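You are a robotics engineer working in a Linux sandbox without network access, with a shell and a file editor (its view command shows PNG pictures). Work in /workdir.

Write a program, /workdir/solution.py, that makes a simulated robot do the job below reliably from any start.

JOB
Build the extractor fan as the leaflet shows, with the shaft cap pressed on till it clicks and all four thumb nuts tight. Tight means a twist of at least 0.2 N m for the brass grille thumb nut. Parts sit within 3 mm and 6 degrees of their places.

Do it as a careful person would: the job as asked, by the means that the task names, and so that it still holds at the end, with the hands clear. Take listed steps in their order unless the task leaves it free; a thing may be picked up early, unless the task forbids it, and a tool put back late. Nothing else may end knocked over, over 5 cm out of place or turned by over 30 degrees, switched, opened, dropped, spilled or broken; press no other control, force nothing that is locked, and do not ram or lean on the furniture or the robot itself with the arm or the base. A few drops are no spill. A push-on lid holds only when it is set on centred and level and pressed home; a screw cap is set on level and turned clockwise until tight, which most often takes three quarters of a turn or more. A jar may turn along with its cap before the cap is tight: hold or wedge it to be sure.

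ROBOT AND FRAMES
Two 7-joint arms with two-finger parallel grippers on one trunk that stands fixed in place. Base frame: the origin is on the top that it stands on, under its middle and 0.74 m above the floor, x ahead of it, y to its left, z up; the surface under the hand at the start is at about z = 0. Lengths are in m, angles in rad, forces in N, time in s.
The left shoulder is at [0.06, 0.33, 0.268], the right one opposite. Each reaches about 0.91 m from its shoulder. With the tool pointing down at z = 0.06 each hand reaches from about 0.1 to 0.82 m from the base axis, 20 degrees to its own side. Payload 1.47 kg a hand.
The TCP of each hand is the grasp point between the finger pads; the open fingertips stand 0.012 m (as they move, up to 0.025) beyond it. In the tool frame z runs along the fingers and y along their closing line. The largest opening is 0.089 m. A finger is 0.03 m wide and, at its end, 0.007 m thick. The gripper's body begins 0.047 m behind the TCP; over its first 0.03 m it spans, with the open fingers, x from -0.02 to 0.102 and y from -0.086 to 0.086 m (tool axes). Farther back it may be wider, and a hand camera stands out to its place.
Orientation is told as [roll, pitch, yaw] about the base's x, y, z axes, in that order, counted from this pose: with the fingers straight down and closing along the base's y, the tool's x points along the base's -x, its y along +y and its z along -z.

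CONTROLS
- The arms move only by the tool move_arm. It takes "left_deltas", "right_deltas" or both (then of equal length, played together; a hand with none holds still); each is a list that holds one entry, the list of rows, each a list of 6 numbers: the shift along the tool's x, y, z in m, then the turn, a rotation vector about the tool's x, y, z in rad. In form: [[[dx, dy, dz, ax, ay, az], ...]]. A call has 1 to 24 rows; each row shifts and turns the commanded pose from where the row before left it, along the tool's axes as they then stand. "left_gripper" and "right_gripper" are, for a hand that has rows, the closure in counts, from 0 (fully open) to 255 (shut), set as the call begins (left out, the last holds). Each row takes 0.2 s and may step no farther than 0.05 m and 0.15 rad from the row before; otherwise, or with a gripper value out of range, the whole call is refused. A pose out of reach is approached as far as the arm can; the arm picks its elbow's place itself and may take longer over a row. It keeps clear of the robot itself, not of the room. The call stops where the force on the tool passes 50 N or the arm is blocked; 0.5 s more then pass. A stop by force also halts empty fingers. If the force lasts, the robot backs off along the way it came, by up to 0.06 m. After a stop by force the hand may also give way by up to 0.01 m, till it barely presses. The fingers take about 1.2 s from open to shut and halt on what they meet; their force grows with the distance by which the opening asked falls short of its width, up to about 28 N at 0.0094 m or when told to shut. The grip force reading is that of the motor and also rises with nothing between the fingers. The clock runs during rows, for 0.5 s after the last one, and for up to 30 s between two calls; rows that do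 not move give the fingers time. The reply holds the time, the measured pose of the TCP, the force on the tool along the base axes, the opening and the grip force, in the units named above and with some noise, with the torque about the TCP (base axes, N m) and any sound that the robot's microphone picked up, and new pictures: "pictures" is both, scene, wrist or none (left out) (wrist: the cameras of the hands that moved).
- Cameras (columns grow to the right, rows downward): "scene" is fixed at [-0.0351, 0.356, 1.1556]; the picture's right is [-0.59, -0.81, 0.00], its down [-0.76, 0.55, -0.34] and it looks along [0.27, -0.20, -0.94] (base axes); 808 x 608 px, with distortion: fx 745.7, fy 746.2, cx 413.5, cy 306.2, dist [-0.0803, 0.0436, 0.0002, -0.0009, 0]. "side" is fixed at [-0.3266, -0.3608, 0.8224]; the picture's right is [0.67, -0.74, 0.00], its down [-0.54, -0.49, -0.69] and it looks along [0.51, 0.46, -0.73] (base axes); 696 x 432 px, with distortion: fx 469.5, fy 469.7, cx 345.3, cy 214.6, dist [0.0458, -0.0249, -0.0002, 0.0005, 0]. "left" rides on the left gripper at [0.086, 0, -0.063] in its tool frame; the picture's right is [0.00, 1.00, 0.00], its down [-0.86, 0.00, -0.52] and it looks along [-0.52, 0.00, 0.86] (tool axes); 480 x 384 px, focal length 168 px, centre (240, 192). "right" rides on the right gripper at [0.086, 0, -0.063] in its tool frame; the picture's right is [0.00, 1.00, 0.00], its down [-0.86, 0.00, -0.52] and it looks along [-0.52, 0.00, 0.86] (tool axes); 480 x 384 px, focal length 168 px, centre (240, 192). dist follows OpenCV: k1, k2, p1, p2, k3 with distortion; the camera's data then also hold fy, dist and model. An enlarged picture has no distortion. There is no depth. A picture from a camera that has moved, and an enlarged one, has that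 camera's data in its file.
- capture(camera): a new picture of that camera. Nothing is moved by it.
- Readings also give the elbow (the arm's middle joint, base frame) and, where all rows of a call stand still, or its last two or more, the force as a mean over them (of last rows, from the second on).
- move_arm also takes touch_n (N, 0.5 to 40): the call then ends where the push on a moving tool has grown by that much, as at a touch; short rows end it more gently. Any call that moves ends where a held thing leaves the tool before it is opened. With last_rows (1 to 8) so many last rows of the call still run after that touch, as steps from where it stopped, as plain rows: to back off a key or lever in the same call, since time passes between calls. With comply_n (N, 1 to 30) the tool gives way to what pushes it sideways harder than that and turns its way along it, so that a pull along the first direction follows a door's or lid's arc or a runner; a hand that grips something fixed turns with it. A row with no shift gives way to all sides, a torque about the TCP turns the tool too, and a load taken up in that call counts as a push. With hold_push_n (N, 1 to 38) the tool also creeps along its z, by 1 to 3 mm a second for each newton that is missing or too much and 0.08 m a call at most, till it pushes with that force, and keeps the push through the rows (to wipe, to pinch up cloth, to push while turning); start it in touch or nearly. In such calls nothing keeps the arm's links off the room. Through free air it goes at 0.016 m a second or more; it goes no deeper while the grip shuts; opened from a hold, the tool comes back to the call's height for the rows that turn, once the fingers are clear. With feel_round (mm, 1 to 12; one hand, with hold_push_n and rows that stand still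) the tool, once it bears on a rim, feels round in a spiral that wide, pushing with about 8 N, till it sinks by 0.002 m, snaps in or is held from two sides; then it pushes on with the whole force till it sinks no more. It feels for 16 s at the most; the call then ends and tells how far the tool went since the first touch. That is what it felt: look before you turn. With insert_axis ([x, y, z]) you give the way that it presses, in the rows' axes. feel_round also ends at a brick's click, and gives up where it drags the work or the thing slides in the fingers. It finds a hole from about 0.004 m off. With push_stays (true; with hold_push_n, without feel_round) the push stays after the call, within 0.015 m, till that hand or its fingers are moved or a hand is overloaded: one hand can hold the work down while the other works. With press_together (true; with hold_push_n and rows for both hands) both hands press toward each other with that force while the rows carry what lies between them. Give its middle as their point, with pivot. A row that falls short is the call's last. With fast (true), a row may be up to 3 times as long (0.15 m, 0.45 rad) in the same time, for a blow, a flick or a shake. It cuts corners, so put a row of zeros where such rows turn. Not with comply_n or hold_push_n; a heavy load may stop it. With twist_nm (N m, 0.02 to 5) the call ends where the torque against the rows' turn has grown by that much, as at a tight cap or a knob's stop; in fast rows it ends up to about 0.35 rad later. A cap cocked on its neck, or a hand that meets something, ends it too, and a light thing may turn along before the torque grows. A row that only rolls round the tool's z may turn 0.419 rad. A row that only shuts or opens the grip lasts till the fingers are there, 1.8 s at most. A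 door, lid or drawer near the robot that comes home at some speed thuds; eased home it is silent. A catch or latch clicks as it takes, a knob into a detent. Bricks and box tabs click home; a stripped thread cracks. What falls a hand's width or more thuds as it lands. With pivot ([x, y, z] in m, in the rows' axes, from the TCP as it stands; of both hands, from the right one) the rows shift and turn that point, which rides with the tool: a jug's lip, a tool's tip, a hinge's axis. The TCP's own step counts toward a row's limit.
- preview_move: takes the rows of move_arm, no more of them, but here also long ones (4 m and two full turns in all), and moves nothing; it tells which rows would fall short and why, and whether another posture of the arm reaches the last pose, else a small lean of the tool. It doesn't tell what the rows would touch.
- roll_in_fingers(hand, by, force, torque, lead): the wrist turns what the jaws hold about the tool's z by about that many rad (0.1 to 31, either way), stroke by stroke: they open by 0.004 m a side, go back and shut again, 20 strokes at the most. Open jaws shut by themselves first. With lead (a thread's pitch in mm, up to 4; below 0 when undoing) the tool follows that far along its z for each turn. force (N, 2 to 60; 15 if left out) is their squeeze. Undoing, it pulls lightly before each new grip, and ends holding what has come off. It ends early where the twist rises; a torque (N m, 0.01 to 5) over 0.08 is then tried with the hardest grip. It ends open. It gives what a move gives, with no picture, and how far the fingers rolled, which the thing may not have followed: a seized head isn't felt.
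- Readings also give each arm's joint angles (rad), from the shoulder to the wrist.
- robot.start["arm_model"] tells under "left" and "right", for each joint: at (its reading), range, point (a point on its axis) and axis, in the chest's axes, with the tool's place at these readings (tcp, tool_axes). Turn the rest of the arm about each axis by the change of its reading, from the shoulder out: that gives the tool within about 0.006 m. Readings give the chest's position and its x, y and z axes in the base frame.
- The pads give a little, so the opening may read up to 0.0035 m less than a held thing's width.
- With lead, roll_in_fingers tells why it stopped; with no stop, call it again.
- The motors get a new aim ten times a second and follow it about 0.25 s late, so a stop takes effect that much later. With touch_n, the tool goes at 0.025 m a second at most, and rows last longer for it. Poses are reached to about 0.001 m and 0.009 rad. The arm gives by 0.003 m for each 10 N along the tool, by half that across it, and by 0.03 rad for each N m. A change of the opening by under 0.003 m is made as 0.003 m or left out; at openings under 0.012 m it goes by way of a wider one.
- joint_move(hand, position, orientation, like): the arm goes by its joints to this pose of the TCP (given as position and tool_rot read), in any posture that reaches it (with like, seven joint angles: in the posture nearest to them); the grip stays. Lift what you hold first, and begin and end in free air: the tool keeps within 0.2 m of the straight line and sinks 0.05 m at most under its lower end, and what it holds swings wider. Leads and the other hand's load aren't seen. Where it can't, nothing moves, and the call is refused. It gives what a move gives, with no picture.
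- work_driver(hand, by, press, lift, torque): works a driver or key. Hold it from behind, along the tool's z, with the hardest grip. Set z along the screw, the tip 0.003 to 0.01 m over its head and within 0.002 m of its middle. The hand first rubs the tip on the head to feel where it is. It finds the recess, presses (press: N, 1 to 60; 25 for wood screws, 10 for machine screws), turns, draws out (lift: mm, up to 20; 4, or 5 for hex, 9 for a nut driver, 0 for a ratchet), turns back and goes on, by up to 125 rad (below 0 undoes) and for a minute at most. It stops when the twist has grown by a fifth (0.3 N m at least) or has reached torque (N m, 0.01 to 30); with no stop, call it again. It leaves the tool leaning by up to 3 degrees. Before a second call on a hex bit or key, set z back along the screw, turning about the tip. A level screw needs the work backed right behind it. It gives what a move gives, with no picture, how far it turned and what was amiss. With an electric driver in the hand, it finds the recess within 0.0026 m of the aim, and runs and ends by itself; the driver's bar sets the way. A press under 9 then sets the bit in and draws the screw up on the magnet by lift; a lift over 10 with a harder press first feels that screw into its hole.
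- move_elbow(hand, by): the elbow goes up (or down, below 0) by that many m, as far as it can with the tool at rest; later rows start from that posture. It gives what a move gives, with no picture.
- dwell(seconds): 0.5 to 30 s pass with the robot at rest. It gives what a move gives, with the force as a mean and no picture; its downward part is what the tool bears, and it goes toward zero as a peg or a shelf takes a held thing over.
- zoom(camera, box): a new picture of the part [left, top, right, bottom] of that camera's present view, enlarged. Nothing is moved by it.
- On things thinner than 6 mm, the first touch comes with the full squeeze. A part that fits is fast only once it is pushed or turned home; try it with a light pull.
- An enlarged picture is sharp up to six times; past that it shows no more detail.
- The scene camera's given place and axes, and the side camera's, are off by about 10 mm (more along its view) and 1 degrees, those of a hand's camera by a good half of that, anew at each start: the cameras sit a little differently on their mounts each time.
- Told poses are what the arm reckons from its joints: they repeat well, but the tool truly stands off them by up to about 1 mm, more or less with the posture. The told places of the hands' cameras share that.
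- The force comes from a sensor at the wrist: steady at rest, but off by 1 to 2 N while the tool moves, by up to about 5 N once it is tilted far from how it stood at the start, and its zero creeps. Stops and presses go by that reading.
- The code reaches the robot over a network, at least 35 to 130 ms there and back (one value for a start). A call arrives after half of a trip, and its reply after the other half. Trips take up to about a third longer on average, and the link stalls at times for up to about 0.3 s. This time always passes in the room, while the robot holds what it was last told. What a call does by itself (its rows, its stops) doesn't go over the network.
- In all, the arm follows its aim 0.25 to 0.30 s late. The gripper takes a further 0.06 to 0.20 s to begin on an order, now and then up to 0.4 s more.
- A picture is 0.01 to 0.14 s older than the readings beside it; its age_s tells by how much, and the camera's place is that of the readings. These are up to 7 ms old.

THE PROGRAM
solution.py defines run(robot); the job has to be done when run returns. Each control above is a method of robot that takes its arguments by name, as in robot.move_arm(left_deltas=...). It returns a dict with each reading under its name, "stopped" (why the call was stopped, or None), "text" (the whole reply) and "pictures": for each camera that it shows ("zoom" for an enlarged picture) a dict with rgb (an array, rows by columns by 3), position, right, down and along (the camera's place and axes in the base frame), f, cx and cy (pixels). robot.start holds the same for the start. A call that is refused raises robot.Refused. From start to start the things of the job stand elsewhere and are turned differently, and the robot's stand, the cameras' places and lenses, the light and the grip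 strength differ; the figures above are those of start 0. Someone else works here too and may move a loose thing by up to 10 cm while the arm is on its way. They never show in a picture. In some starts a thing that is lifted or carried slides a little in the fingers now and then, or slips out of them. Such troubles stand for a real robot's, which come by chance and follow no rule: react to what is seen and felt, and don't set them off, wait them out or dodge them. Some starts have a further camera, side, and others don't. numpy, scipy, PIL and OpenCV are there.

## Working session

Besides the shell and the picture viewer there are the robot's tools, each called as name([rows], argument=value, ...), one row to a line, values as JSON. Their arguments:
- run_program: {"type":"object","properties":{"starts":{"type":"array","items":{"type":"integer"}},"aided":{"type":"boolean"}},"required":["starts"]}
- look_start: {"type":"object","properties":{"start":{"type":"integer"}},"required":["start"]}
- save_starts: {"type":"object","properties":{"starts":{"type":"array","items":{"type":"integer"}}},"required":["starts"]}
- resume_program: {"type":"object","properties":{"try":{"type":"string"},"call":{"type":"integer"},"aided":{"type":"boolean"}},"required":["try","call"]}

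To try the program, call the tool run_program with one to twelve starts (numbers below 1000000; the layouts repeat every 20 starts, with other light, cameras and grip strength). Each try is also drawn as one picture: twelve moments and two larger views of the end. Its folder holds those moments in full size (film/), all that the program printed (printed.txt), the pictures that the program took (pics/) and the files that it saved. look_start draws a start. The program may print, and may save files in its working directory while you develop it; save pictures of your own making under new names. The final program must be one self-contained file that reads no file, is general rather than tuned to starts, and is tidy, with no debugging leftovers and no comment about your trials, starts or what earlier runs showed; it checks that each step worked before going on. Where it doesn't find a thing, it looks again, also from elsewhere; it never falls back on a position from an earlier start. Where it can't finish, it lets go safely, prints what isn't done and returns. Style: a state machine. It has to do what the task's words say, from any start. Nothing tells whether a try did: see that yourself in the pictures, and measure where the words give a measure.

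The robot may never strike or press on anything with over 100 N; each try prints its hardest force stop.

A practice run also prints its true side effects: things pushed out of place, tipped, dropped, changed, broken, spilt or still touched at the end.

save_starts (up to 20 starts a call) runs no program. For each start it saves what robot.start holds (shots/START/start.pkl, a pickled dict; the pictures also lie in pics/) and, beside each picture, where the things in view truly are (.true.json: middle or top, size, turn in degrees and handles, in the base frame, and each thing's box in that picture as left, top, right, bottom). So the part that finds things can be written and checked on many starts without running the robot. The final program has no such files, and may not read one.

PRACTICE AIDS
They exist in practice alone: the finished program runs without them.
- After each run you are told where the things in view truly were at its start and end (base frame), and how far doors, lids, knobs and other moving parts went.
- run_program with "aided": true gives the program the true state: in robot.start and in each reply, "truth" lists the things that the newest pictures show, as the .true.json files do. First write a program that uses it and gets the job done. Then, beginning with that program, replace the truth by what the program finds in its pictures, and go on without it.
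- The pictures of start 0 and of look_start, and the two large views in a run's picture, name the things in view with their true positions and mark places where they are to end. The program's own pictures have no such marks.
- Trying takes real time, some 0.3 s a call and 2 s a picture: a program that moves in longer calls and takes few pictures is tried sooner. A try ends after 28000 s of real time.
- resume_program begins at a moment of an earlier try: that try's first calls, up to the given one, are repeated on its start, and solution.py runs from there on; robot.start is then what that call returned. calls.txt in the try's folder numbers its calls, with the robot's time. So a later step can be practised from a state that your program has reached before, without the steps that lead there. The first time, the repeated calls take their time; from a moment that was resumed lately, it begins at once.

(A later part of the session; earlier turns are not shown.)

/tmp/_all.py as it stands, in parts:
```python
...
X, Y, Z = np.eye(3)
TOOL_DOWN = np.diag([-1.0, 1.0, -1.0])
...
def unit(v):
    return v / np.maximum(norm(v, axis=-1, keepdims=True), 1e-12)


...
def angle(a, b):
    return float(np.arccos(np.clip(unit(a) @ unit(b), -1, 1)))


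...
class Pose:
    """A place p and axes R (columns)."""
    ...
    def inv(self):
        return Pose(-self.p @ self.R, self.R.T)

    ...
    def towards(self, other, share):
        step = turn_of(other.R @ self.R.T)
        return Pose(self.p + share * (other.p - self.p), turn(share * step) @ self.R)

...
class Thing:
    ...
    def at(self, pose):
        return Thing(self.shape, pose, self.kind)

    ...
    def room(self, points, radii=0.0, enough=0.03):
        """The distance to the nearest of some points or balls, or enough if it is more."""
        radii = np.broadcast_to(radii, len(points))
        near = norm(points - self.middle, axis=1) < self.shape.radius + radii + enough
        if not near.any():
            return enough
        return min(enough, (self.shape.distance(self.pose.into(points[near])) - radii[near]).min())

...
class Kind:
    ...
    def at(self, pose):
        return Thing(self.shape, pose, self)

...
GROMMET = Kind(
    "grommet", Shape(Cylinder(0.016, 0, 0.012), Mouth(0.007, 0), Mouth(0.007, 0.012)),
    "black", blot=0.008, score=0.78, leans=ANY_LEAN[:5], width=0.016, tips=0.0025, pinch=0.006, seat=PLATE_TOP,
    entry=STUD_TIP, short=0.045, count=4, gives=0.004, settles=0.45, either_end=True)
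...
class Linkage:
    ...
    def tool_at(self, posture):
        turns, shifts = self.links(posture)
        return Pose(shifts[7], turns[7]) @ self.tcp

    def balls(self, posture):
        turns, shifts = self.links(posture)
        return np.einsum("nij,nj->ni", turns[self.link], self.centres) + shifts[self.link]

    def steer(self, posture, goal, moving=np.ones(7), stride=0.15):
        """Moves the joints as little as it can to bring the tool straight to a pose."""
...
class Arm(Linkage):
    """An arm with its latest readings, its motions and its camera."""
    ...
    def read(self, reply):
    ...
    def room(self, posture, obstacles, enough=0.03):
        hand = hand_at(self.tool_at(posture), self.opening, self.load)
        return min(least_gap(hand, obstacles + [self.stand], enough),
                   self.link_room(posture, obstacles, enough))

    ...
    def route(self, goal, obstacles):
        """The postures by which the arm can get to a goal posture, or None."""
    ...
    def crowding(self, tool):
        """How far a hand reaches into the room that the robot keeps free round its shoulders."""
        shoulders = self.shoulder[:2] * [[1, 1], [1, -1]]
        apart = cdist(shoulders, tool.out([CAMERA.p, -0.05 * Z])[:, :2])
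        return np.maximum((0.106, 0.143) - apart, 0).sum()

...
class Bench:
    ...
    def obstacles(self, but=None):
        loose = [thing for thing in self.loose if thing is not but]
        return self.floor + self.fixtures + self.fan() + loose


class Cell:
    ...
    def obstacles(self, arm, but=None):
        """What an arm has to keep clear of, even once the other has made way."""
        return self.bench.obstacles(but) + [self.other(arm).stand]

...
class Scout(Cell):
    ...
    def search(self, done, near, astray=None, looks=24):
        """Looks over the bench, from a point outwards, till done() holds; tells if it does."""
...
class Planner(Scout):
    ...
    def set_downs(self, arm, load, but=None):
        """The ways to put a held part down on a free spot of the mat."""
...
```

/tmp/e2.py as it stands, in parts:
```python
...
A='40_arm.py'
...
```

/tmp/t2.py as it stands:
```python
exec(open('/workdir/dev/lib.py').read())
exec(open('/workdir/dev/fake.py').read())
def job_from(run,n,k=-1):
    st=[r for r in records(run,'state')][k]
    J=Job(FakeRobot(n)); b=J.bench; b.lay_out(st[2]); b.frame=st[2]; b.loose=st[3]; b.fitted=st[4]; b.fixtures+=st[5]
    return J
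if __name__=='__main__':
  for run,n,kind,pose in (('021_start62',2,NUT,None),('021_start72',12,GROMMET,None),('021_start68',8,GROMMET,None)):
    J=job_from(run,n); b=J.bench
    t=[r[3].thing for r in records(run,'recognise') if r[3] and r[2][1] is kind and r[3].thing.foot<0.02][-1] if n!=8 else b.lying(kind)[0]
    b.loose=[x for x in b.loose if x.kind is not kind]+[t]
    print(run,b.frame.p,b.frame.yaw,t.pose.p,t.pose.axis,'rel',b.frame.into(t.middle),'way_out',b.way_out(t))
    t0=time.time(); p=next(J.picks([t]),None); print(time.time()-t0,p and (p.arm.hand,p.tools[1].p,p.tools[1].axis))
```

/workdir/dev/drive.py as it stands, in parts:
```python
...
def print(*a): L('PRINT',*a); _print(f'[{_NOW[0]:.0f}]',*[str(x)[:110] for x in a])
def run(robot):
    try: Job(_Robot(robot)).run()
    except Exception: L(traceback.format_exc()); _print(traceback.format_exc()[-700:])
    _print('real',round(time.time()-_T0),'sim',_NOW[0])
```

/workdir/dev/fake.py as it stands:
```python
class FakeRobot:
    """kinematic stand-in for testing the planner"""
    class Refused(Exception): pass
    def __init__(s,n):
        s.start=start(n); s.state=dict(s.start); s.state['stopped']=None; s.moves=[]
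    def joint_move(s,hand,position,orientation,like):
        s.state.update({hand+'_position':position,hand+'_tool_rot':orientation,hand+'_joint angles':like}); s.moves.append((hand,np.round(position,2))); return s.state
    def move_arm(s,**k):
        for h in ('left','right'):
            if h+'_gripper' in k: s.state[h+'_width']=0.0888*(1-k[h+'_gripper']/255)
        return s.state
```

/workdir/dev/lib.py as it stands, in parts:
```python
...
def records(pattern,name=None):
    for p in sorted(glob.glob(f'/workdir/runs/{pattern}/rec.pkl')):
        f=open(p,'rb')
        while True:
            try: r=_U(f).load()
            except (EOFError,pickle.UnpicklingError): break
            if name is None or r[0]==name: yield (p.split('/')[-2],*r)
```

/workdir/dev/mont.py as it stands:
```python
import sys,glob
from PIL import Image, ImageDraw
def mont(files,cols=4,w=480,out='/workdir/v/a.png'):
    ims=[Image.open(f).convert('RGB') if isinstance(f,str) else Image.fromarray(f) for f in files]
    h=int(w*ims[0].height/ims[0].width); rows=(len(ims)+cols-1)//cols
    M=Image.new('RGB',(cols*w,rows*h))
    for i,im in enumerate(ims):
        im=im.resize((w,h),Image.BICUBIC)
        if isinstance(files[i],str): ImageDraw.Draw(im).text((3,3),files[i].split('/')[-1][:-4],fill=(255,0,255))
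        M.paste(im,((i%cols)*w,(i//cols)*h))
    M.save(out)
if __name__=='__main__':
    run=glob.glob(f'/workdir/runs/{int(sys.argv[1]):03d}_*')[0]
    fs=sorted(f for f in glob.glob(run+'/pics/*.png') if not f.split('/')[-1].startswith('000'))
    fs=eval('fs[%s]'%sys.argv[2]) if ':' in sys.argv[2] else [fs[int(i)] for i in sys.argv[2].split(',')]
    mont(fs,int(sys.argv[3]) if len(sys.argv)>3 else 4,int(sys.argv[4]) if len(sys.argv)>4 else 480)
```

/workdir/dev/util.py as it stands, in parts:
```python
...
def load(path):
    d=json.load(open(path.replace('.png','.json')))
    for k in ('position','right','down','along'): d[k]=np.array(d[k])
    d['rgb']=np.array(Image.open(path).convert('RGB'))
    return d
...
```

```bash
cd /workdir && export OMP_NUM_THREADS=1 && cat > /tmp/w1.py <<'E'
__name__='x'
exec(open('/tmp/t2.py').read())
J=job_from('022_start84',4,4); b=J.bench; a=J.arms[1]
print(b.frame.p,b.frame.yaw)
for q,p,r in (([1.9,-1.0,-.7,3.0,-.6,1.2,-.6],[.1346,-.1346,.1271],[.0,-.073,-.775]),
  ([1.9,-1.0,-.7,3.0,-.6,1.2,-.6],[.1413,-.1387,.0275],[.002,-.076,-.782]),
  ([1.9,-1.0,-.7,3.0,-.6,1.2,-.6],[.1418,-.1394,.2093],[.002,-.077,-.784]),
  ([1.7,-1.2,-.6,2.8,-.5,1.4,.0],[.1783,-.1235,.2276],[.004,.155,-1.608]),
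  ([1.7,-1.2,-.5,2.8,-.6,1.3,.2],[.1903,-.1136,.2286],[.001,.215,-1.834]),
  ([1.6,-1.2,-.5,2.8,-.6,1.2,.4],[.2051,-.1052,.2333],[.002,.288,-2.063]),
  ([1.6,-1.2,-.5,2.8,-.6,1.1,.6],[.2178,-.0971,.2352],[-.003,.351,-2.267]),
  ([1.5,.3,.0,2.1,-.5,1.8,2.8],[.2079,-.0568,.1568],[-.005,1.168,2.091])):
    tool=Pose(p,Rotation.from_euler('xyz',r).as_matrix()@TOOL_DOWN)
    q=a.steer(np.array(q),tool)
    B=a.balls(q); i=np.argmin(B[:,1]-a.radii)
    print(q.round(2),'ymin',(B[i,1]-a.radii[i]).round(3),B[i].round(3),a.link[i],[round(t.room(B,a.radii,0.3),3) for t in b.fixtures[:5]])
print(a.limits)
E
python3 /tmp/w1.py; ls runs/022_start84/film; grep -n "^29[3-9]\|^30[0-4]" runs/022_start84/calls.txt | cut -c1-200
```

```text
[0.3298 0.0602 0.0087] -0.00847694150231663
[ 1.87 -1.02 -0.65  2.97 -0.64  1.22 -0.59] ymin -0.59 [ 0.226 -0.543  0.416] 3 [np.float64(0.148), 0.3, 0.3, 0.3, np.float64(0.044)]
[ 1.87 -0.56 -0.94  3.08 -0.94  0.67 -0.52] ymin -0.527 [ 0.201 -0.48   0.497] 3 [np.float64(0.097), 0.3, 0.3, 0.3, np.float64(0.107)]
[ 1.91 -1.12 -0.51  2.78 -0.5   1.5  -0.61] ymin -0.601 [ 0.134 -0.554  0.453] 3 [np.float64(0.173), 0.3, 0.3, 0.3, np.float64(0.032)]
[ 1.72 -1.21 -0.55  2.79 -0.52  1.36  0.01] ymin -0.633 [ 0.196 -0.586  0.374] 3 [np.float64(0.22), 0.3, 0.3, 0.3, np.float64(0.001)]
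[ 1.69 -1.21 -0.55  2.81 -0.56  1.28  0.22] ymin -0.637 [ 0.187 -0.59   0.374] 3 [np.float64(0.223), 0.3, 0.3, 0.3, np.float64(-0.003)]
[ 1.61 -1.18 -0.5   2.84 -0.59  1.19  0.42] ymin -0.641 [ 0.167 -0.594  0.385] 3 [np.float64(0.225), 0.3, 0.3, 0.3, np.float64(-0.008)]
[ 1.58 -1.15 -0.47  2.85 -0.64  1.12  0.63] ymin -0.64 [ 0.156 -0.593  0.397] 3 [np.float64(0.223), 0.3, 0.3, 0.3, np.float64(-0.006)]
[ 1.51  0.35  0.01  2.08 -0.54  1.78  2.77] ymin -0.376 [ 0.03  -0.328  0.268] 2 [np.float64(0.088), 0.3, 0.3, 0.3, np.float64(0.256)]
[[-3.0543  3.0543]
 [-2.0246  2.0595]
 [-3.0543  3.0543]
 [-0.0524  3.1591]
 [-3.0543  3.0543]
 [-1.6581  3.1067]
 [-3.0543  3.0543]]
00_0s.png
01_49s.png
02_88s.png
03_147s.png
04_268s.png
05_420s.png
06_583s.png
07_804s.png
08_990s.png
09_1220s.png
10_1425s.png
11_1673s.png
293:293 429.0 s move_arm
294:294 429.1 s zoom
295:295 433.1 s joint_move
296:296 433.1 s zoom
297:297 436.5 s joint_move
298:298 436.6 s zoom
299:299 440.0 s joint_move
300:300 440.1 s zoom
301:301 443.4 s joint_move
302:302 443.4 s zoom
303:303 447.7 s joint_move
304:304 449.0 s move_arm
```

```bash
cd /workdir && export OMP_NUM_THREADS=1 && cat > /tmp/w2.py <<'E'
__name__='x'
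exec(open('/tmp/t2.py').read())
J=job_from('022_start84',4,4); b=J.bench; a=J.arms[1]
def P(q,p,r):
    tool=Pose(p,Rotation.from_euler('xyz',r).as_matrix()@TOOL_DOWN); return a.steer(np.array(q),tool),tool
q1,t1=P([1.9,-1.0,-.7,3.0,-.6,1.2,-.6],[.1418,-.1394,.2093],[.002,-.077,-.784])
q2,t2=P([1.5,.3,.0,2.1,-.5,1.8,2.8],[.2079,-.0568,.1568],[-.005,1.168,2.091])
a.posture,a.tool,a.opening=q1,t1,0.0115
r=a.route(q2,J.obstacles(a)); print([x.round(2) for x in r])
for s in np.linspace(0,1,11):
    q=q1+s*(r[0]-q1); t=a.tool_at(q); B=a.balls(q)
    print(round(s,1),q.round(2),t.p.round(3),Rotation.from_matrix(t.R@TOOL_DOWN).as_euler('xyz').round(2),round(b.fixtures[4].room(B,a.radii,.3),3),round(a.crowding(t),3))
print('cartesian')
q=q1
for s in np.linspace(0,1,11):
    t=t1.towards(t2,s); q=a.steer(q,t); B=a.balls(q)
    print(round(s,1),q.round(2),t.p.round(3),Rotation.from_matrix(t.R@TOOL_DOWN).as_euler('xyz').round(2),round(b.fixtures[4].room(B,a.radii,.3),3),round(a.crowding(t),3))
E
python3 /tmp/w2.py; grep -n "#295" runs/022_start84/log.txt | cut -c1-900
```

```text
[array([ 1.51,  0.35,  0.01,  2.08, -0.54,  1.78,  2.77])]
0.0 [ 1.91 -1.12 -0.51  2.78 -0.5   1.5  -0.61] [ 0.142 -0.139  0.209] [ 0.   -0.08 -0.78] 0.032 0.0
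0.1 [ 1.87 -0.97 -0.46  2.71 -0.51  1.53 -0.28] [ 0.162 -0.139  0.218] [ 0.08 -0.19 -1.17] 0.056 0.0
0.2 [ 1.83 -0.82 -0.41  2.64 -0.51  1.55  0.06] [ 0.178 -0.136  0.227] [ 0.22 -0.25 -1.57] 0.084 0.0
0.3 [ 1.79 -0.68 -0.35  2.57 -0.52  1.58  0.4 ] [ 0.19  -0.13   0.234] [ 0.4  -0.22 -1.95] 0.114 0.0
0.4 [ 1.75 -0.53 -0.3   2.5  -0.52  1.61  0.74] [ 0.198 -0.122  0.237] [ 0.56 -0.11 -2.29] 0.149 0.0
0.5 [ 1.71 -0.39 -0.25  2.43 -0.52  1.64  1.08] [ 0.204 -0.111  0.237] [ 0.68  0.07 -2.58] 0.188 0.0
0.6 [ 1.67 -0.24 -0.2   2.36 -0.53  1.67  1.41] [ 0.208 -0.1    0.232] [ 0.75  0.29 -2.82] 0.217 0.0
0.7 [ 1.63 -0.09 -0.15  2.29 -0.53  1.7   1.75] [ 0.21  -0.087  0.221] [ 0.75  0.54 -3.04] 0.24 0.0
0.8 [ 1.59  0.05 -0.09  2.22 -0.54  1.73  2.09] [ 0.211 -0.075  0.205] [0.68 0.79 3.  ] 0.252 0.0
0.9 [ 1.55  0.2  -0.04  2.15 -0.54  1.75  2.43] [ 0.21  -0.065  0.183] [0.47 1.02 2.66] 0.255 0.0
1.0 [ 1.51  0.35  0.01  2.08 -0.54  1.78  2.77] [ 0.208 -0.057  0.157] [-0.    1.17  2.09] 0.256 0.0
cartesian
0.0 [ 1.91 -1.12 -0.51  2.78 -0.5   1.5  -0.61] [ 0.142 -0.139  0.209] [ 0.   -0.08 -0.78] 0.032 0.0
0.1 [ 2.03 -1.   -0.69  2.68 -0.5   1.53 -0.88] [ 0.148 -0.131  0.204] [-0.16 -0.03 -0.54] 0.068 0.0
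0.2 [ 2.18 -0.89 -0.86  2.56 -0.47  1.58 -1.14] [ 0.155 -0.123  0.199] [-0.32  0.05 -0.3 ] 0.11 0.0
0.3 [ 2.37 -0.77 -1.05  2.44 -0.45  1.65 -1.4 ] [ 0.162 -0.115  0.194] [-0.44  0.16 -0.08] 0.153 0.0
0.4 [ 2.6  -0.68 -1.26  2.31 -0.43  1.73 -1.66] [ 0.168 -0.106  0.188] [-0.55  0.3   0.14] 0.157 0.0
0.5 [ 2.86 -0.65 -1.48  2.2  -0.45  1.83 -1.9 ] [ 0.175 -0.098  0.183] [-0.62  0.46  0.35] 0.163 0.0
0.6 [ 3.11 -0.71 -1.65  2.1  -0.51  1.96 -2.09] [ 0.181 -0.09   0.178] [-0.66  0.62  0.57] 0.165 0.0
0.7 [ 3.29 -0.8  -1.74  2.01 -0.59  2.09 -2.28] [ 0.188 -0.082  0.173] [-0.65  0.8   0.81] 0.166 0.0
0.8 [ 3.42 -0.89 -1.78  1.96 -0.69  2.21 -2.48] [ 0.195 -0.073  0.167] [-0.58  0.96  1.11] 0.168 0.0
0.9 [ 3.5  -0.97 -1.78  1.95 -0.8   2.3  -2.69] [ 0.201 -0.065  0.162] [-0.37  1.1   1.52] 0.17 0.0
1.0 [ 3.55 -1.04 -1.75  1.97 -0.93  2.38 -2.93] [ 0.208 -0.057  0.157] [-0.01  1.17  2.09] 0.172 0.0
335: 1207     #295 433.1 jo r [0.1783, -0.1235, 0.2276] [0.004, 0.155, -1.608] F [0.0, -0.2, -0.3] T -0.01 w 0.0115 q [1.7, -1.2, -0.6, 2.8, -0.5, 1.4, 0.0] the right upper arm leant on something, up to 235 N hardest press of base, trunk or arm so far: 233 N stops so far: 1 stopped (right hand): the arm was blocked (upper arm on something outside); the commanded pose is now the measured one
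```

```bash
cd /workdir && export OMP_NUM_THREADS=1 && cat > /tmp/w3.py <<'E'
__name__='x'
exec(open('/tmp/t2.py').read())
J=job_from('022_start84',4,4); b=J.bench; a=J.arms[1]
print([(t.kind.name,t.pose.p.round(2)) for t in b.loose if t.kind is GROMMET])
def P(q,p,r):
    tool=Pose(p,Rotation.from_euler('xyz',r).as_matrix()@TOOL_DOWN); return a.steer(np.array(q),tool),tool
def E(t): return Rotation.from_matrix(t.R@TOOL_DOWN).as_euler('xyz').round(2)
q1,t1=P([1.9,-1.0,-.7,3.0,-.6,1.2,-.6],[.1418,-.1394,.2093],[.002,-.077,-.784])
a.posture,a.tool,a.opening=q1,t1,0.0115
held=[r[3] for r in records('022_start84','fit_held') if r[3] and abs(r[3].middle[0]-0.145)<0.02 and abs(r[3].middle[1]+0.145)<0.02][0]
a.load=held.at(t1.inv()@held.pose); b.loose=[t for t in b.loose if t.kind is not GROMMET]; J.active=a
for p in itertools.islice(J.set_downs(a,a.load),3):
    print('plan',p.run[0].round(2),p.tools[0].p.round(3),E(p.tools[0]))
    r=a.route(p.run[0],J.obstacles(a)); print([x.round(2) for x in r or ()])
    for s in np.linspace(0,1,6):
        q=q1+s*(r[0]-q1); t=a.tool_at(q); B=a.balls(q)
        print(round(s,1),q.round(2),t.p.round(3),E(t),round(b.fixtures[4].room(B,a.radii,.3),3),round(a.crowding(t),3))
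E
python3 /tmp/w3.py
```

```text
[('grommet', array([ 0.15, -0.15,  0.01]))]
plan [ 1.52  0.36  0.    2.06 -0.54  1.8   2.77] [ 0.206 -0.056  0.157] [0.   1.19 2.09]
[array([ 1.52,  0.36,  0.  ,  2.06, -0.54,  1.8 ,  2.77])]
0.0 [ 1.91 -1.12 -0.51  2.78 -0.5   1.5  -0.61] [ 0.142 -0.139  0.209] [ 0.   -0.08 -0.78] 0.032 0.0
0.2 [ 1.83 -0.82 -0.41  2.64 -0.51  1.56  0.06] [ 0.178 -0.136  0.227] [ 0.22 -0.25 -1.57] 0.085 0.0
0.4 [ 1.76 -0.52 -0.31  2.5  -0.52  1.62  0.74] [ 0.198 -0.122  0.238] [ 0.57 -0.11 -2.29] 0.151 0.0
0.6 [ 1.68 -0.23 -0.2   2.35 -0.53  1.68  1.42] [ 0.207 -0.099  0.232] [ 0.76  0.29 -2.82] 0.218 0.0
0.8 [ 1.6   0.07 -0.1   2.21 -0.53  1.74  2.09] [ 0.21  -0.074  0.205] [0.7  0.8  3.01] 0.251 0.0
1.0 [ 1.52  0.36  0.    2.06 -0.54  1.8   2.77] [ 0.206 -0.056  0.157] [-0.    1.19  2.09] 0.256 0.0
plan [-0.38  0.22  0.    2.28  0.62  1.71 -2.76] [ 0.339 -0.283  0.157] [-0.    1.19 -1.05]
[array([-0.38,  0.22,  0.  ,  2.28,  0.62,  1.71, -2.76])]
0.0 [ 1.91 -1.12 -0.51  2.78 -0.5   1.5  -0.61] [ 0.142 -0.139  0.209] [ 0.   -0.08 -0.78] 0.032 0.0
0.2 [ 1.45 -0.85 -0.41  2.68 -0.28  1.54 -1.04] [ 0.18  -0.18   0.212] [-0.24 -0.1  -0.82] 0.037 0.0
0.4 [ 0.99 -0.58 -0.31  2.58 -0.06  1.58 -1.47] [ 0.203 -0.205  0.209] [-0.47  0.07 -0.9 ] 0.089 0.0
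0.6 [ 0.54 -0.31 -0.2   2.48  0.17  1.62 -1.9 ] [ 0.233 -0.219  0.197] [-0.58  0.4  -1.05] 0.15 0.0
0.8 [ 0.08 -0.04 -0.1   2.38  0.39  1.67 -2.33] [ 0.279 -0.238  0.178] [-0.53  0.8  -1.21] 0.174 0.0
1.0 [-0.38  0.22  0.    2.28  0.62  1.71 -2.76] [ 0.339 -0.283  0.157] [ 0.    1.19 -1.05] 0.093 0.0
plan [-0.58 -0.04  0.    2.63  0.89  1.52 -2.69] [ 0.332 -0.285  0.157] [ 0.    1.19 -1.57]
[array([ 1.94, -1.1 , -0.44,  2.64, -0.44,  1.62, -0.62]), array([-0.58, -0.04,  0.  ,  2.63,  0.89,  1.52, -2.69])]
0.0 [ 1.91 -1.12 -0.51  2.78 -0.5   1.5  -0.61] [ 0.142 -0.139  0.209] [ 0.   -0.08 -0.78] 0.032 0.0
0.2 [ 1.92 -1.11 -0.5   2.75 -0.49  1.52 -0.62] [ 0.143 -0.139  0.219] [ 0.   -0.08 -0.79] 0.033 0.0
0.4 [ 1.92 -1.11 -0.48  2.73 -0.48  1.55 -0.62] [ 0.143 -0.139  0.229] [ 0.   -0.08 -0.79] 0.034 0.0
0.6 [ 1.93 -1.11 -0.47  2.7  -0.46  1.57 -0.62] [ 0.143 -0.139  0.24 ] [ 0.   -0.08 -0.79] 0.035 0.0
0.8 [ 1.94 -1.1  -0.45  2.67 -0.45  1.59 -0.62] [ 0.143 -0.139  0.25 ] [ 0.   -0.08 -0.79] 0.035 0.0
1.0 [ 1.94 -1.1  -0.44  2.64 -0.44  1.62 -0.62] [ 0.142 -0.139  0.26 ] [ 0.   -0.08 -0.78] 0.036 0.0
```

```bash
cd /workdir && export OMP_NUM_THREADS=1 && cat > /tmp/w4.py <<'E'
exec(open('/workdir/dev/lib.py').read())
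import re
exec(open('/workdir/dev/fake.py').read())
pat=re.compile(r'#(\d+) ([\d.]+) (mo|jo) ([lr]) (\[.*?\]) (\[.*?\]) F .*? w ([\d.]+) q (\[.*?\])?(.*)')
rows=[]
for run in sorted(glob.glob('/workdir/runs/02[0-2]_start*/log.txt')):
    n=int(run.split('start')[1].split('/')[0])%20
    rb=FakeRobot(n); A={'l':Arm(rb,'left'),'r':Arm(rb,'right')}
    last=None; load=False
    for l in open(run):
        if '== ' in l: load=l.split('== ')[1].split()[0] in('fit','set_down')
        m=pat.search(l)
        if not m: continue
        a=A[m[4]]
        tool=Pose(eval(m[5]),Rotation.from_euler('xyz',eval(m[6])).as_matrix()@TOOL_DOWN)
        q=np.array(eval(m[8])) if m[8] else a.posture
        q2=a.steer(q,tool)
        if q2 is None: continue
        if m[3]=='jo':
            rows.append(dict(run=run.split('/')[3],call=int(m[1]),h=m[4],a=a.posture,b=q2,dt=float(m[2])-last[1] if last else 0,seq=bool(last and last[0]==int(m[1])-1 and last[2]=='jo' and last[3]==m[4]),load=load,n=n))
        a.posture,a.tool,a.opening=q2,tool,float(m[7]); last=(int(m[1]),float(m[2]),m[3],m[4])
pickle.dump(rows,open('/tmp/jm.pkl','wb'))
E
python3 /tmp/w4.py; cat > /tmp/w5.py <<'E'
exec(open('/workdir/dev/lib.py').read())
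exec(open('/workdir/dev/fake.py').read())
rows=pickle.load(open('/tmp/jm.pkl','rb')); rb=FakeRobot(0); A={'l':Arm(rb,'left'),'r':Arm(rb,'right')}
def bulge(arm,a,b):
    g=lambda q:Z@arm.tool_at(q).R
    return max(angle(g(a+s*(b-a)),unit((1-s)*g(a)+s*g(b))) for s in(.25,.5,.75))
for r in rows: r['bulge']=bulge(A[r['h']],r['a'],r['b']); r['d']=np.abs(r['b']-r['a'])
print(len(rows),len({r['run'] for r in rows}))
for ld in(False,True):
    B=np.array([r['bulge'] for r in rows if r['load']==ld]); print(ld,len(B),[(t,(B>t).mean().round(2)) for t in(.05,.1,.2,.4,.8)])
S=[r for r in rows if r['seq']]; print(len(S))
for r in sorted(S,key=lambda r:r['d'].max())[::3]: print(r['run'][4:],r['load'],round(r['dt'],1),r['d'].round(1),round(r['bulge'],2))
E
python3 /tmp/w5.py
```

```text
3735 30
False 2947 [(0.05, np.float64(0.26)), (0.1, np.float64(0.13)), (0.2, np.float64(0.08)), (0.4, np.float64(0.04)), (0.8, np.float64(0.0))]
True 788 [(0.05, np.float64(0.16)), (0.1, np.float64(0.08)), (0.2, np.float64(0.04)), (0.4, np.float64(0.02)), (0.8, np.float64(0.01))]
424
start40 False 10.9 [0. 0. 0. 0. 0. 0. 0.] 0.0
start40 False 10.6 [0. 0. 0. 0. 0. 0. 0.] 0.0
start40 False 5.4 [0. 0. 0. 0. 0. 0. 0.] 0.0
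start82 True 1.0 [0.  0.2 0.  0.1 0.  0.2 0.1] 0.0
start65 False 1.3 [0.  0.1 0.  0.2 0.1 0.3 0.1] 0.01
start84 False 1.1 [0.  0.1 0.  0.2 0.  0.3 0. ] 0.0
start85 False 1.1 [0.1 0.3 0.  0.1 0.  0.3 0.3] 0.01
start44 False 1.2 [0.  0.1 0.  0.2 0.  0.3 0. ] 0.0
start49 False 1.2 [0.  0.1 0.  0.2 0.  0.3 0. ] 0.0
start68 False 1.4 [0.2 0.1 0.2 0.2 0.  0.3 0. ] 0.0
start92 False 1.3 [0.1 0.3 0.  0.1 0.  0.4 0.1] 0.01
start89 False 1.4 [0.1 0.4 0.1 0.4 0.  0.  0.2] 0.01
start40 False 1.1 [0.1 0.  0.4 0.1 0.3 0.1 0. ] 0.01
start86 False 1.2 [0.  0.2 0.  0.2 0.  0.4 0. ] 0.0
start71 False 1.2 [0.  0.1 0.2 0.3 0.1 0.4 0. ] 0.01
start88 False 1.3 [0.3 0.4 0.2 0.  0.3 0.3 0.2] 0.01
start88 False 1.3 [0.3 0.4 0.2 0.  0.3 0.3 0.2] 0.01
start82 False 1.3 [0.  0.2 0.  0.3 0.1 0.4 0.1] 0.01
start97 False 1.2 [0.  0.1 0.  0.3 0.  0.4 0. ] 0.0
start68 False 1.3 [0.  0.2 0.2 0.3 0.1 0.4 0.1] 0.0
start80 False 1.4 [0.  0.1 0.  0.3 0.  0.4 0. ] 0.0
start68 False 1.3 [0.  0.2 0.2 0.3 0.1 0.4 0.1] 0.0
start68 False 1.3 [0.  0.2 0.2 0.3 0.1 0.5 0.1] 0.0
start68 False 1.5 [0.  0.2 0.2 0.3 0.1 0.5 0.1] 0.0
start68 False 1.4 [0.  0.2 0.2 0.3 0.1 0.5 0.1] 0.0
start68 False 1.4 [0.  0.2 0.2 0.3 0.1 0.5 0.1] 0.0
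start69 False 1.4 [0.  0.2 0.  0.2 0.  0.5 0.2] 0.01
start49 False 1.2 [0.  0.2 0.  0.2 0.  0.5 0.2] 0.01
start91 True 1.4 [0.  0.  0.  0.5 0.  0.5 0.1] 0.01
start85 False 1.5 [0.3 0.5 0.1 0.1 0.  0.4 0.4] 0.01
start42 False 1.5 [0.1 0.5 0.  0.2 0.  0.3 0.4] 0.0
start86 False 1.4 [0.5 0.1 0.1 0.4 0.  0.3 0.6] 0.0
start71 False 1.6 [0.6 0.  0.1 0.4 0.3 0.1 0.2] 0.01
start72 False 1.6 [0.5 0.5 0.1 0.1 0.  0.4 0.6] 0.01
start97 False 1.5 [0.6 0.  0.1 0.4 0.1 0.3 0.6] 0.0
start84 False 2.4 [0.4 0.7 0.  0.4 0.  0.2 0.4] 0.0
start49 False 1.5 [0.1 0.7 0.  0.3 0.  0.4 0.1] 0.0
start97 False 1.6 [0.7 0.6 0.  0.6 0.  0.  0.7] 0.0
start97 False 1.5 [0.2 0.7 0.1 0.7 0.  0.  0.1] 0.01
start66 False 1.7 [0.  0.1 0.  0.6 0.  0.7 0. ] 0.0
start77 False 1.6 [0.1 0.7 0.  0.3 0.1 0.5 0. ] 0.0
start86 False 1.8 [0.2 0.5 0.7 0.  0.3 0.8 0.4] 0.14
start86 False 1.8 [0.  0.4 0.  0.  0.6 0.  0.8] 0.03
start77 False 2.5 [0.8 0.2 0.  0.  0.  0.5 0. ] 0.01
start68 False 2.6 [0.8 0.2 0.  0.  0.  0.5 0.5] 0.08
start68 False 2.6 [0.8 0.2 0.  0.  0.  0.5 0.5] 0.08
start68 False 2.5 [0.8 0.2 0.  0.  0.  0.5 0.5] 0.08
start68 False 1.8 [0.8 0.2 0.  0.  0.  0.5 0.5] 0.08
start68 False 1.9 [0.8 0.2 0.  0.  0.  0.5 0.5] 0.08
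start77 False 2.5 [0.8 0.2 0.  0.  0.  0.5 0. ] 0.01
start68 False 1.8 [0.8 0.2 0.  0.  0.  0.5 0.5] 0.08
start40 False 2.5 [0.8 0.2 0.  0.  0.  0.5 0. ] 0.01
start40 False 1.7 [0.  0.  0.8 0.1 0.7 0.  0.2] 0.02
start68 False 1.8 [0.8 0.2 0.  0.  0.  0.5 0.4] 0.07
start68 False 1.9 [0.8 0.2 0.  0.  0.  0.5 0.5] 0.08
start68 False 1.8 [0.8 0.2 0.  0.  0.  0.5 0.4] 0.07
start68 False 1.8 [0.8 0.7 0.  0.4 0.3 0.4 0.4] 0.05
start68 False 2.6 [0.8 0.7 0.  0.4 0.3 0.4 0.4] 0.05
start68 False 2.5 [0.8 0.7 0.  0.4 0.3 0.4 0.4] 0.05
start68 False 2.6 [0.8 0.7 0.  0.4 0.3 0.4 0.4] 0.05
start68 False 2.6 [0.8 0.7 0.  0.4 0.3 0.4 0.4] 0.05
start68 False 2.6 [0.8 0.7 0.  0.4 0.3 0.4 0.4] 0.05
start68 False 1.8 [0.8 0.7 0.  0.4 0.3 0.4 0.4] 0.05
start68 False 2.6 [0.8 0.7 0.  0.4 0.3 0.4 0.4] 0.04
start68 False 2.6 [0.8 0.2 0.  0.  0.  0.5 0.3] 0.06
start68 False 1.9 [0.8 0.7 0.  0.4 0.3 0.4 0.4] 0.04
start68 False 1.8 [0.8 0.7 0.  0.4 0.3 0.4 0.4] 0.05
start68 False 2.6 [0.8 0.2 0.  0.  0.  0.5 0.3] 0.06
start68 False 2.7 [0.8 0.2 0.  0.  0.  0.5 0.3] 0.06
start68 False 2.6 [0.8 0.2 0.  0.  0.  0.5 0.3] 0.06
start68 False 1.8 [0.8 0.2 0.  0.  0.  0.5 0.3] 0.06
start62 False 1.9 [0.8 0.2 0.  0.  0.  0.5 0. ] 0.01
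start86 False 2.6 [0.8 0.4 0.  0.9 0.7 0.8 0.6] 0.26
start68 False 1.8 [0.9 0.7 0.  0.5 0.1 0.5 0.3] 0.04
start68 False 1.8 [0.9 0.7 0.  0.5 0.1 0.5 0.3] 0.04
start82 False 1.8 [0.3 0.8 0.  0.6 0.3 0.1 0.9] 0.08
start68 False 2.6 [0.9 0.7 0.  0.5 0.1 0.5 0.3] 0.03
start68 False 2.6 [0.9 0.7 0.  0.5 0.1 0.5 0.3] 0.04
start68 False 1.9 [0.9 0.7 0.  0.5 0.1 0.5 0.3] 0.03
start88 False 2.7 [0.9 0.6 0.  0.6 0.  0.3 0.2] 0.04
start81 False 1.9 [0.1 0.9 0.  1.  0.  0.1 0.1] 0.0
start88 False 2.8 [1.  0.  0.  0.1 0.  0.1 0. ] 0.0
start89 True 2.2 [0.6 1.  0.4 0.2 0.4 0.8 0.9] 0.1
start71 False 1.9 [0.6 1.  0.1 0.6 0.3 0.4 0.1] 0.01
start65 True 2.9 [0.3 1.  0.1 0.4 1.1 0.8 0.4] 0.12
start77 True 2.2 [0.8 1.1 0.3 0.5 0.2 0.5 0.3] 0.05
start66 False 2.1 [0.1 0.1 0.1 1.1 0.  1.1 0. ] 0.0
start66 True 2.1 [1.1 0.2 0.  0.  0.  0.5 0. ] 0.01
start80 False 2.9 [0.6 1.1 0.  1.1 0.3 0.1 0.8] 0.05
start88 False 2.3 [0.2 0.7 0.2 0.3 0.  0.4 1.2] 0.03
start77 False 2.9 [0.4 1.2 0.1 0.9 0.6 0.9 0.3] 0.04
start77 False 2.8 [1.2 0.2 0.  0.  0.  0.5 0. ] 0.01
start88 False 2.2 [0.9 0.2 0.  0.7 0.  1.2 0. ] 0.01
start66 False 2.1 [1.  0.2 0.1 0.7 0.  1.2 0. ] 0.01
start40 False 2.9 [0.1 0.7 0.7 0.9 0.5 0.2 1.2] 0.07
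start48 False 2.4 [1.2 0.  0.1 0.7 0.  0.7 0. ] 0.0
start65 False 2.8 [0.9 0.2 0.  0.7 0.  1.2 0. ] 0.01
start71 False 2.1 [0.6 0.4 0.6 0.6 0.4 0.2 1.2] 0.18
start48 False 2.4 [1.3 0.  0.1 0.7 0.  0.7 0. ] 0.0
start89 False 2.2 [0.  0.4 0.  1.3 0.  0.8 0. ] 0.0
start40 False 7.6 [1.3 0.3 0.  1.1 0.2 0.  0.8] 0.16
start86 False 2.2 [0.1 1.2 0.  1.3 0.  0.1 0.1] 0.0
start65 False 2.3 [0.3 1.3 0.  1.3 0.1 0.1 0.5] 0.02
start65 False 2.3 [0.4 1.3 0.  1.4 0.3 0.2 0.4] 0.02
start85 False 2.4 [0.9 0.3 1.4 0.5 0.5 0.6 0.7] 0.12
start85 False 2.4 [1.2 1.  1.4 0.1 0.5 0.4 0.7] 0.56
start61 False 3.2 [1.4 0.9 0.  1.3 0.  0.4 1.5] 0.28
start81 False 2.5 [0.1 0.2 0.1 1.5 0.  1.2 0. ] 0.0
start91 True 2.5 [0.6 1.2 0.  0.5 1.6 0.2 1. ] 0.16
start89 True 2.5 [0.4 1.  0.1 1.6 0.1 0.6 0.2] 0.02
start60 False 3.5 [1.2 0.5 0.7 0.6 0.5 0.  1.6] 0.11
start77 False 2.6 [0.5 0.2 0.1 0.  1.3 0.7 1.7] 0.54
start66 False 2.9 [1.7 0.6 1.4 0.2 0.9 0.4 0.2] 0.21
start88 False 3.6 [1.7 0.6 1.4 0.2 0.9 0.4 0.2] 0.21
start68 False 2.7 [0.3 0.7 0.5 1.7 0.1 0.6 0.1] 0.05
start68 False 2.8 [0.2 0.7 0.5 1.7 0.1 0.6 0.1] 0.06
start68 False 2.8 [0.3 0.6 0.4 1.7 0.1 0.6 0.1] 0.05
start68 False 2.7 [0.4 0.7 0.6 1.7 0.1 0.6 0.1] 0.07
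start68 False 2.8 [0.2 0.7 0.5 1.7 0.1 0.6 0.1] 0.06
start68 False 2.8 [0.5 0.6 0.5 1.7 0.1 0.6 0.1] 0.06
start68 False 2.8 [0.5 0.6 0.5 1.7 0.1 0.6 0.1] 0.06
start68 False 2.8 [0.3 0.6 0.4 1.7 0.1 0.6 0.1] 0.05
start68 False 2.8 [0.2 0.7 0.5 1.7 0.1 0.6 0.1] 0.06
start68 False 2.8 [0.2 0.7 0.5 1.7 0.1 0.6 0.1] 0.06
start68 False 2.8 [0.2 0.7 0.5 1.7 0.1 0.6 0.1] 0.06
start68 False 2.8 [0.2 0.7 0.5 1.7 0.1 0.6 0.1] 0.06
start68 False 2.8 [0.5 0.7 0.6 1.7 0.1 0.6 0.1] 0.06
start68 False 2.8 [0.5 0.7 0.6 1.7 0.1 0.6 0.1] 0.06
start68 False 2.9 [0.2 0.7 0.5 1.7 0.1 0.6 0.1] 0.06
start65 False 3.5 [0.4 0.2 0.  0.5 1.8 0.3 1.7] 0.39
start88 False 2.8 [1.8 0.  0.2 0.4 0.2 0.  1.7] 0.19
start65 True 3.0 [0.8 0.2 0.1 0.5 1.9 0.1 1.6] 0.35
start97 False 3.1 [1.2 0.2 0.1 1.  0.1 0.4 2. ] 0.48
start97 False 3.2 [0.9 0.3 0.  0.1 0.3 0.3 2.2] 0.18
start88 True 3.7 [0.8 0.5 0.1 0.5 0.3 0.4 2.3] 0.54
start65 False 3.4 [2.  0.4 0.2 0.2 0.7 0.3 2.3] 0.43
start89 False 3.6 [0.3 0.5 0.1 0.5 0.1 0.  2.5] 0.04
start82 False 4.0 [2.8 0.6 2.9 0.4 0.  0.4 0. ] 0.29
start65 False 4.0 [0.4 0.1 0.3 0.6 0.2 0.6 2.9] 0.6
start76 False 4.0 [0.5 0.8 0.  0.2 0.1 0.6 3. ] 0.05
start40 False 6.1 [1.3 1.2 0.  1.  1.2 0.9 4. ] 1.05
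start76 True 6.9 [1.1 0.6 0.6 0.3 1.  0.3 5.2] 1.17
```

```bash
cd /workdir && export OMP_NUM_THREADS=1 && cat > /tmp/w6.py <<'E'
__name__='x'
exec(open('/tmp/t2.py').read())
import re
pat=re.compile(r'#(\d+) ([\d.]+) (mo|jo) ([lr]) (\[.*?\]) (\[.*?\]) F .*? w ([\d.]+) q (\[.*?\])?(.*)')
for run in sorted(glob.glob('/workdir/runs/02[0-2]_start*/log.txt')):
    n=int(run.split('start')[1].split('/')[0])%20; name=run.split('/')[3]
    try: J=job_from(name,n,0)
    except Exception as e: continue
    A={'l':J.arms[0],'r':J.arms[1]}; G=[]; seen=set()
    for l in open(run):
        m=pat.search(l)
        if not m: continue
        a=A[m[4]]
        tool=Pose(eval(m[5]),Rotation.from_euler('xyz',eval(m[6])).as_matrix()@TOOL_DOWN)
        q=np.array(eval(m[8])) if m[8] else a.posture
        q2=a.steer(q,tool)
        if q2 is None: continue
        a.posture=q2
        key=(m[4],*(q2*20).round()[:6])
        if key in seen: continue
        seen.add(key)
        B=a.balls(q2); G.append([t.room(B,a.radii,0.1) for t in J.bench.fixtures[:5]])
    G=np.array(G); print(name,round(J.bench.frame.p[1],2),len(G),(G.min(0)*1000).round().astype(int),(G<0.03).sum(0),(G<0.045).sum(0))
E
python3 /tmp/w6.py; grep -l "leant\|blocked" runs/*/log.txt
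```

```text
020_start40 0.21 414 [ 20  72  23 100  21] [5 0 1 0 4] [ 5  0  1  0 14]
020_start41 0.21 78 [ 17  94  95 100  27] [1 0 0 0 2] [1 0 0 0 2]
020_start42 0.06 57 [100  94  95 100 100] [0 0 0 0 0] [0 0 0 0 0]
020_start44 0.06 108 [ 88  96  96 100 100] [0 0 0 0 0] [0 0 0 0 0]
020_start48 0.11 58 [ 39  61  45 100  50] [0 0 0 0 0] [1 0 0 0 0]
020_start49 0.11 333 [ 39  62  47 100  15] [0 0 0 0 5] [3 0 0 0 9]
021_start60 0.21 298 [ 51  73  94 100  26] [0 0 0 0 1] [0 0 0 0 2]
021_start61 0.21 356 [ 25  95  96 100  28] [4 0 0 0 2] [8 0 0 0 4]
021_start62 0.06 278 [100  95  97 100  14] [0 0 0 0 3] [0 0 0 0 4]
021_start64 0.06 295 [88 97 97 77 25] [0 0 0 0 1] [0 0 0 0 4]
021_start65 0.11 595 [ 12  33  45 100  50] [5 0 0 0 0] [5 2 1 0 0]
021_start66 0.11 337 [ 37  45  46 100  30] [0 0 0 0 0] [2 1 0 0 2]
021_start68 0.11 117 [ 38  61  46 100  48] [0 0 0 0 0] [1 0 0 0 0]
021_start69 0.11 339 [  7  63  47 100  28] [5 0 0 0 1] [11  0  0  0  3]
021_start71 0.01 348 [32 81 96 20 77] [0 0 0 3 0] [1 0 0 6 0]
021_start72 0.16 86 [ 28  95  96 100  79] [1 0 0 0 0] [2 0 0 0 0]
021_start76 0.16 297 [ 84  75  77 100  55] [0 0 0 0 0] [0 0 0 0 0]
021_start77 0.16 435 [57 32 57 79 49] [0 0 0 0 0] [0 2 0 0 0]
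022_start80 0.21 370 [ 50  74  97 100  29] [0 0 0 0 1] [0 0 0 0 2]
022_start81 0.21 425 [ 32  48  96 100  29] [0 0 0 0 1] [3 0 0 0 4]
022_start82 0.06 332 [ 40  81  82 100  75] [0 0 0 0 0] [2 0 0 0 0]
022_start84 0.06 376 [ 41  96  96 100  -7] [0 0 0 0 4] [2 0 0 0 6]
022_start85 0.11 328 [100  69  54 100  30] [0 0 0 0 0] [0 0 0 0 1]
022_start86 0.11 388 [34 62 46 78 43] [0 0 0 0 0] [4 0 0 0 1]
022_start88 0.11 414 [15 61 45 92 13] [2 0 0 0 3] [3 0 1 0 5]
022_start89 0.11 371 [ 39  52  96 100  21] [0 0 0 0 3] [2 0 0 0 6]
022_start91 0.01 322 [27 95 94 28 75] [1 0 0 3 0] [1 0 0 6 0]
022_start92 0.16 342 [ 59  94  66 100  12] [0 0 0 0 4] [0 0 0 0 8]
022_start96 0.16 328 [ 83  95  74 100  18] [0 0 0 0 2] [0 0 0 0 4]
022_start97 0.16 345 [ 13  45  81 100  64] [3 0 0 0 0] [6 1 0 0 0]
runs/022_start84/log.txt
```

```bash
cd /workdir && for r in 96 97; do grep -n "passed 50\|force on the tool\|stops so far: 1" runs/022_start$r/log.txt | head -1 | cut -c1-400; n=$(grep -n "stops so far: 1" runs/022_start$r/log.txt | head -1 | cut -d: -f1); sed -n "$((n-9)),$((n+4))p" runs/022_start$r/log.txt | sed 's/, / /g; s/  */ /g; s/\b0\.\([0-9]\)/.\1/g' | cut -c1-230; echo; done; cat dev/t_drag.py
```

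```text
55:  977     #154 227.9 mo l [0.3308, -0.0379, 0.0442] [-0.501, 0.002, -0.79] F [-0.3, 0.3, 1.1] T -0.02 w 0.0 q  stopped in row 2 (left hand): the force on the tool changed by as much as was asked; the commanded pose now lies on the row's line, as far along as the tool got
 1570 #167 301.5 mo r [.4836 -.3304 .4776] [-.087 .021 1.827] F [-.2 .1 .3] T -.01 w .0 q 
 1572 #168 304.0 jo r [.2491 -.293 .1333] [.209 .21 1.597] F [.2 -.2 -.5] T .0 w .0 q [.3 -.7 .0 2.9 -.1 1.2 2.0]
 1572 == drag cap t=304.0 call=168
 1573 refit right cap[ .2239 -.3186 0. ] t0.00 y0.00 -> cap[ .2245 -.318 0. ] t0.00 y0.00
 1575 #170 307.8 mo r [.2347 -.3074 .0626] [.218 .209 1.594] F [.2 -.1 -.1] T .0 w .0 q 
 1576 #171 309.4 mo r [.2296 -.3125 .042] [.222 .21 1.587] F [.2 .3 -.2] T .01 w .0 q 
 1576 touch right P[ .2296 -.3129 .0422] -> .0000
 1577 #172 310.5 mo r [.2292 -.3124 .0393] [.218 .211 1.59] F [.2 .2 1.2] T .0 w .0 q stopped in row 2 (right hand): the force on the tool changed by as much as was asked; the commanded pose now lies on the row's line as far along
 1577 touch right P[ .2296 -.3129 .0332] 3 -> .0061
 1578 #173 311.9 mo r [.2325 -.316 .0397] [.215 .211 1.59] F [.3 .1 .6] T -.01 w .0036 q stops so far: 1 the hardest at 50 N stopped in row 5 (right hand): the force on the tool passed its limit at 50 N (the readings are from afte
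 1579 #174 313.1 mo r [.253 -.2949 .1342] [.213 .213 1.59] F [.0 -.3 -.4] T -.01 w .0 q stops so far: 1 the hardest at 50 N
 1583 recognise cap [ .2241 -.32 .0045] cap[ .2248 -.3207 .0004] t0.01 y-.00 s0.95 err[-.2 -.7 -.1] tilt 0/0
 1588 PRINT cap lean .3 off False dir .11 tilt .0>.0 along 2 all 2
 1588 == next_part None t=313.1 call=177

60: 1082     #156 232.9 mo l [0.4366, 0.0863, 0.0464] [0.37, -0.346, 1.506] F [1.3, -1.1, 0.0] T 0.01 w 0.0 q  stopped in row 2 (left hand): the force on the tool changed by as much as was asked; the commanded pose now lies on the row's line, as far along as the tool got
 1183 PRINT nut lean .15 off False dir .06 tilt .0>.8 along 43 all 44
 1346 #171 291.8 jo l [.2736 -.1315 .143] [.302 .002 1.572] F [1.2 -.7 -.3] T -.02 w .0 q [1.0 .3 .0 1.9 .3 1.1 -.7]
 1346 == drag cap t=291.8 call=171
 1347 refit left cap[ .2368 -.1315 .009 ] t0.00 y0.00 -> cap[ .237 -.1306 .009 ] t0.00 y0.00
 1350 #173 295.7 mo l [.2515 -.1305 .0708] [.3 .0 1.573] F [1.4 -.5 -.2] T -.01 w .0 q 
 1351 #174 297.4 mo l [.2443 -.1299 .0507] [.299 .0 1.564] F [1.2 -.4 -.3] T -.03 w .0 q 
 1351 touch left P[ .2442 -.1306 .0512] -> .0000
 1353 #175 298.5 mo l [.2448 -.1308 .0485] [.301 .0 1.569] F [1.1 .1 .8] T .0 w .0 q stopped in row 2 (left hand): the force on the tool changed by as much as was asked; the commanded pose now lies on the row's line as far along a
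 1353 touch left P[ .2442 -.1306 .0422] 3 -> .0063
 1358 #176 300.6 mo l [.2341 -.1423 .0486] [.297 -.003 1.571] F [1.2 -.5 -.2] T -.03 w .0 q stops so far: 1 the hardest at 50 N stopped in row 8 (left hand): the force on the tool passed its limit at 50 N (the readings are from af
 1359 #177 301.8 mo l [.263 -.1419 .1452] [.295 -.002 1.573] F [1.4 -.5 -.4] T -.03 w .0 q stops so far: 1 the hardest at 50 N
 1363 recognise cap [ .2312 -.1293 .0045] cap[ .2347 -.1353 .0091] t0.01 y-.00 s0.96 err[-1.3 -.3 -.4] tilt 0/0
 1376 PRINT cap lean .3 off False dir .21 tilt .0>.0 along 4 all 4
 1376 == next_part None t=301.8 call=181

# ---- dev: drags three parts before the build
_su=Job.set_up
def _set_up(self):
    r=_su(self); rng=np.random.default_rng(int(abs(self.arms[0].robot.start['left_position'][0])*1e4))
    for kind in (GROMMET,NUT,CAP):
        try:
            t=max(self.bench.lying(kind),key=lambda t:t.pose.tilt+rng.random()*0.05); want=rng.choice([0,0.15,0.3,0.3,0.5]); off=rng.random()<0.5
            self.kind=kind
            def ok(p):
                s=p.tools[1]; d=s.into(flat(t.middle)+Z*t.points[:,2].max())
                return abs(angle(s.axis,-Z)-want)<0.02 and (norm(d[:2])>0.002)==off
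            self.pick=self.set_out(filter(ok,self.drags([t])))
            if not self.pick: print('no drag',kind.name); continue
            p=self.pick; self.arm=p.arm; self.drag()
            sh=p.tools[2].p-p.tools[1].p
            n=min(self.bench.lying(kind),key=lambda x:norm(x.middle-t.middle-sh/2))
            print(kind.name,f'lean {want} off {off} dir {sh@p.tools[1].axis*20:.2f} tilt {t.pose.tilt:.1f}>{n.pose.tilt:.1f} along {(n.middle-t.middle)@sh*20000:.0f} all {norm(n.middle-t.middle)*1000:.0f}')
        except (Setback,ValueError) as e: print('drag',e)
    self.kind=None
    return r
Job.set_up=_set_up
```

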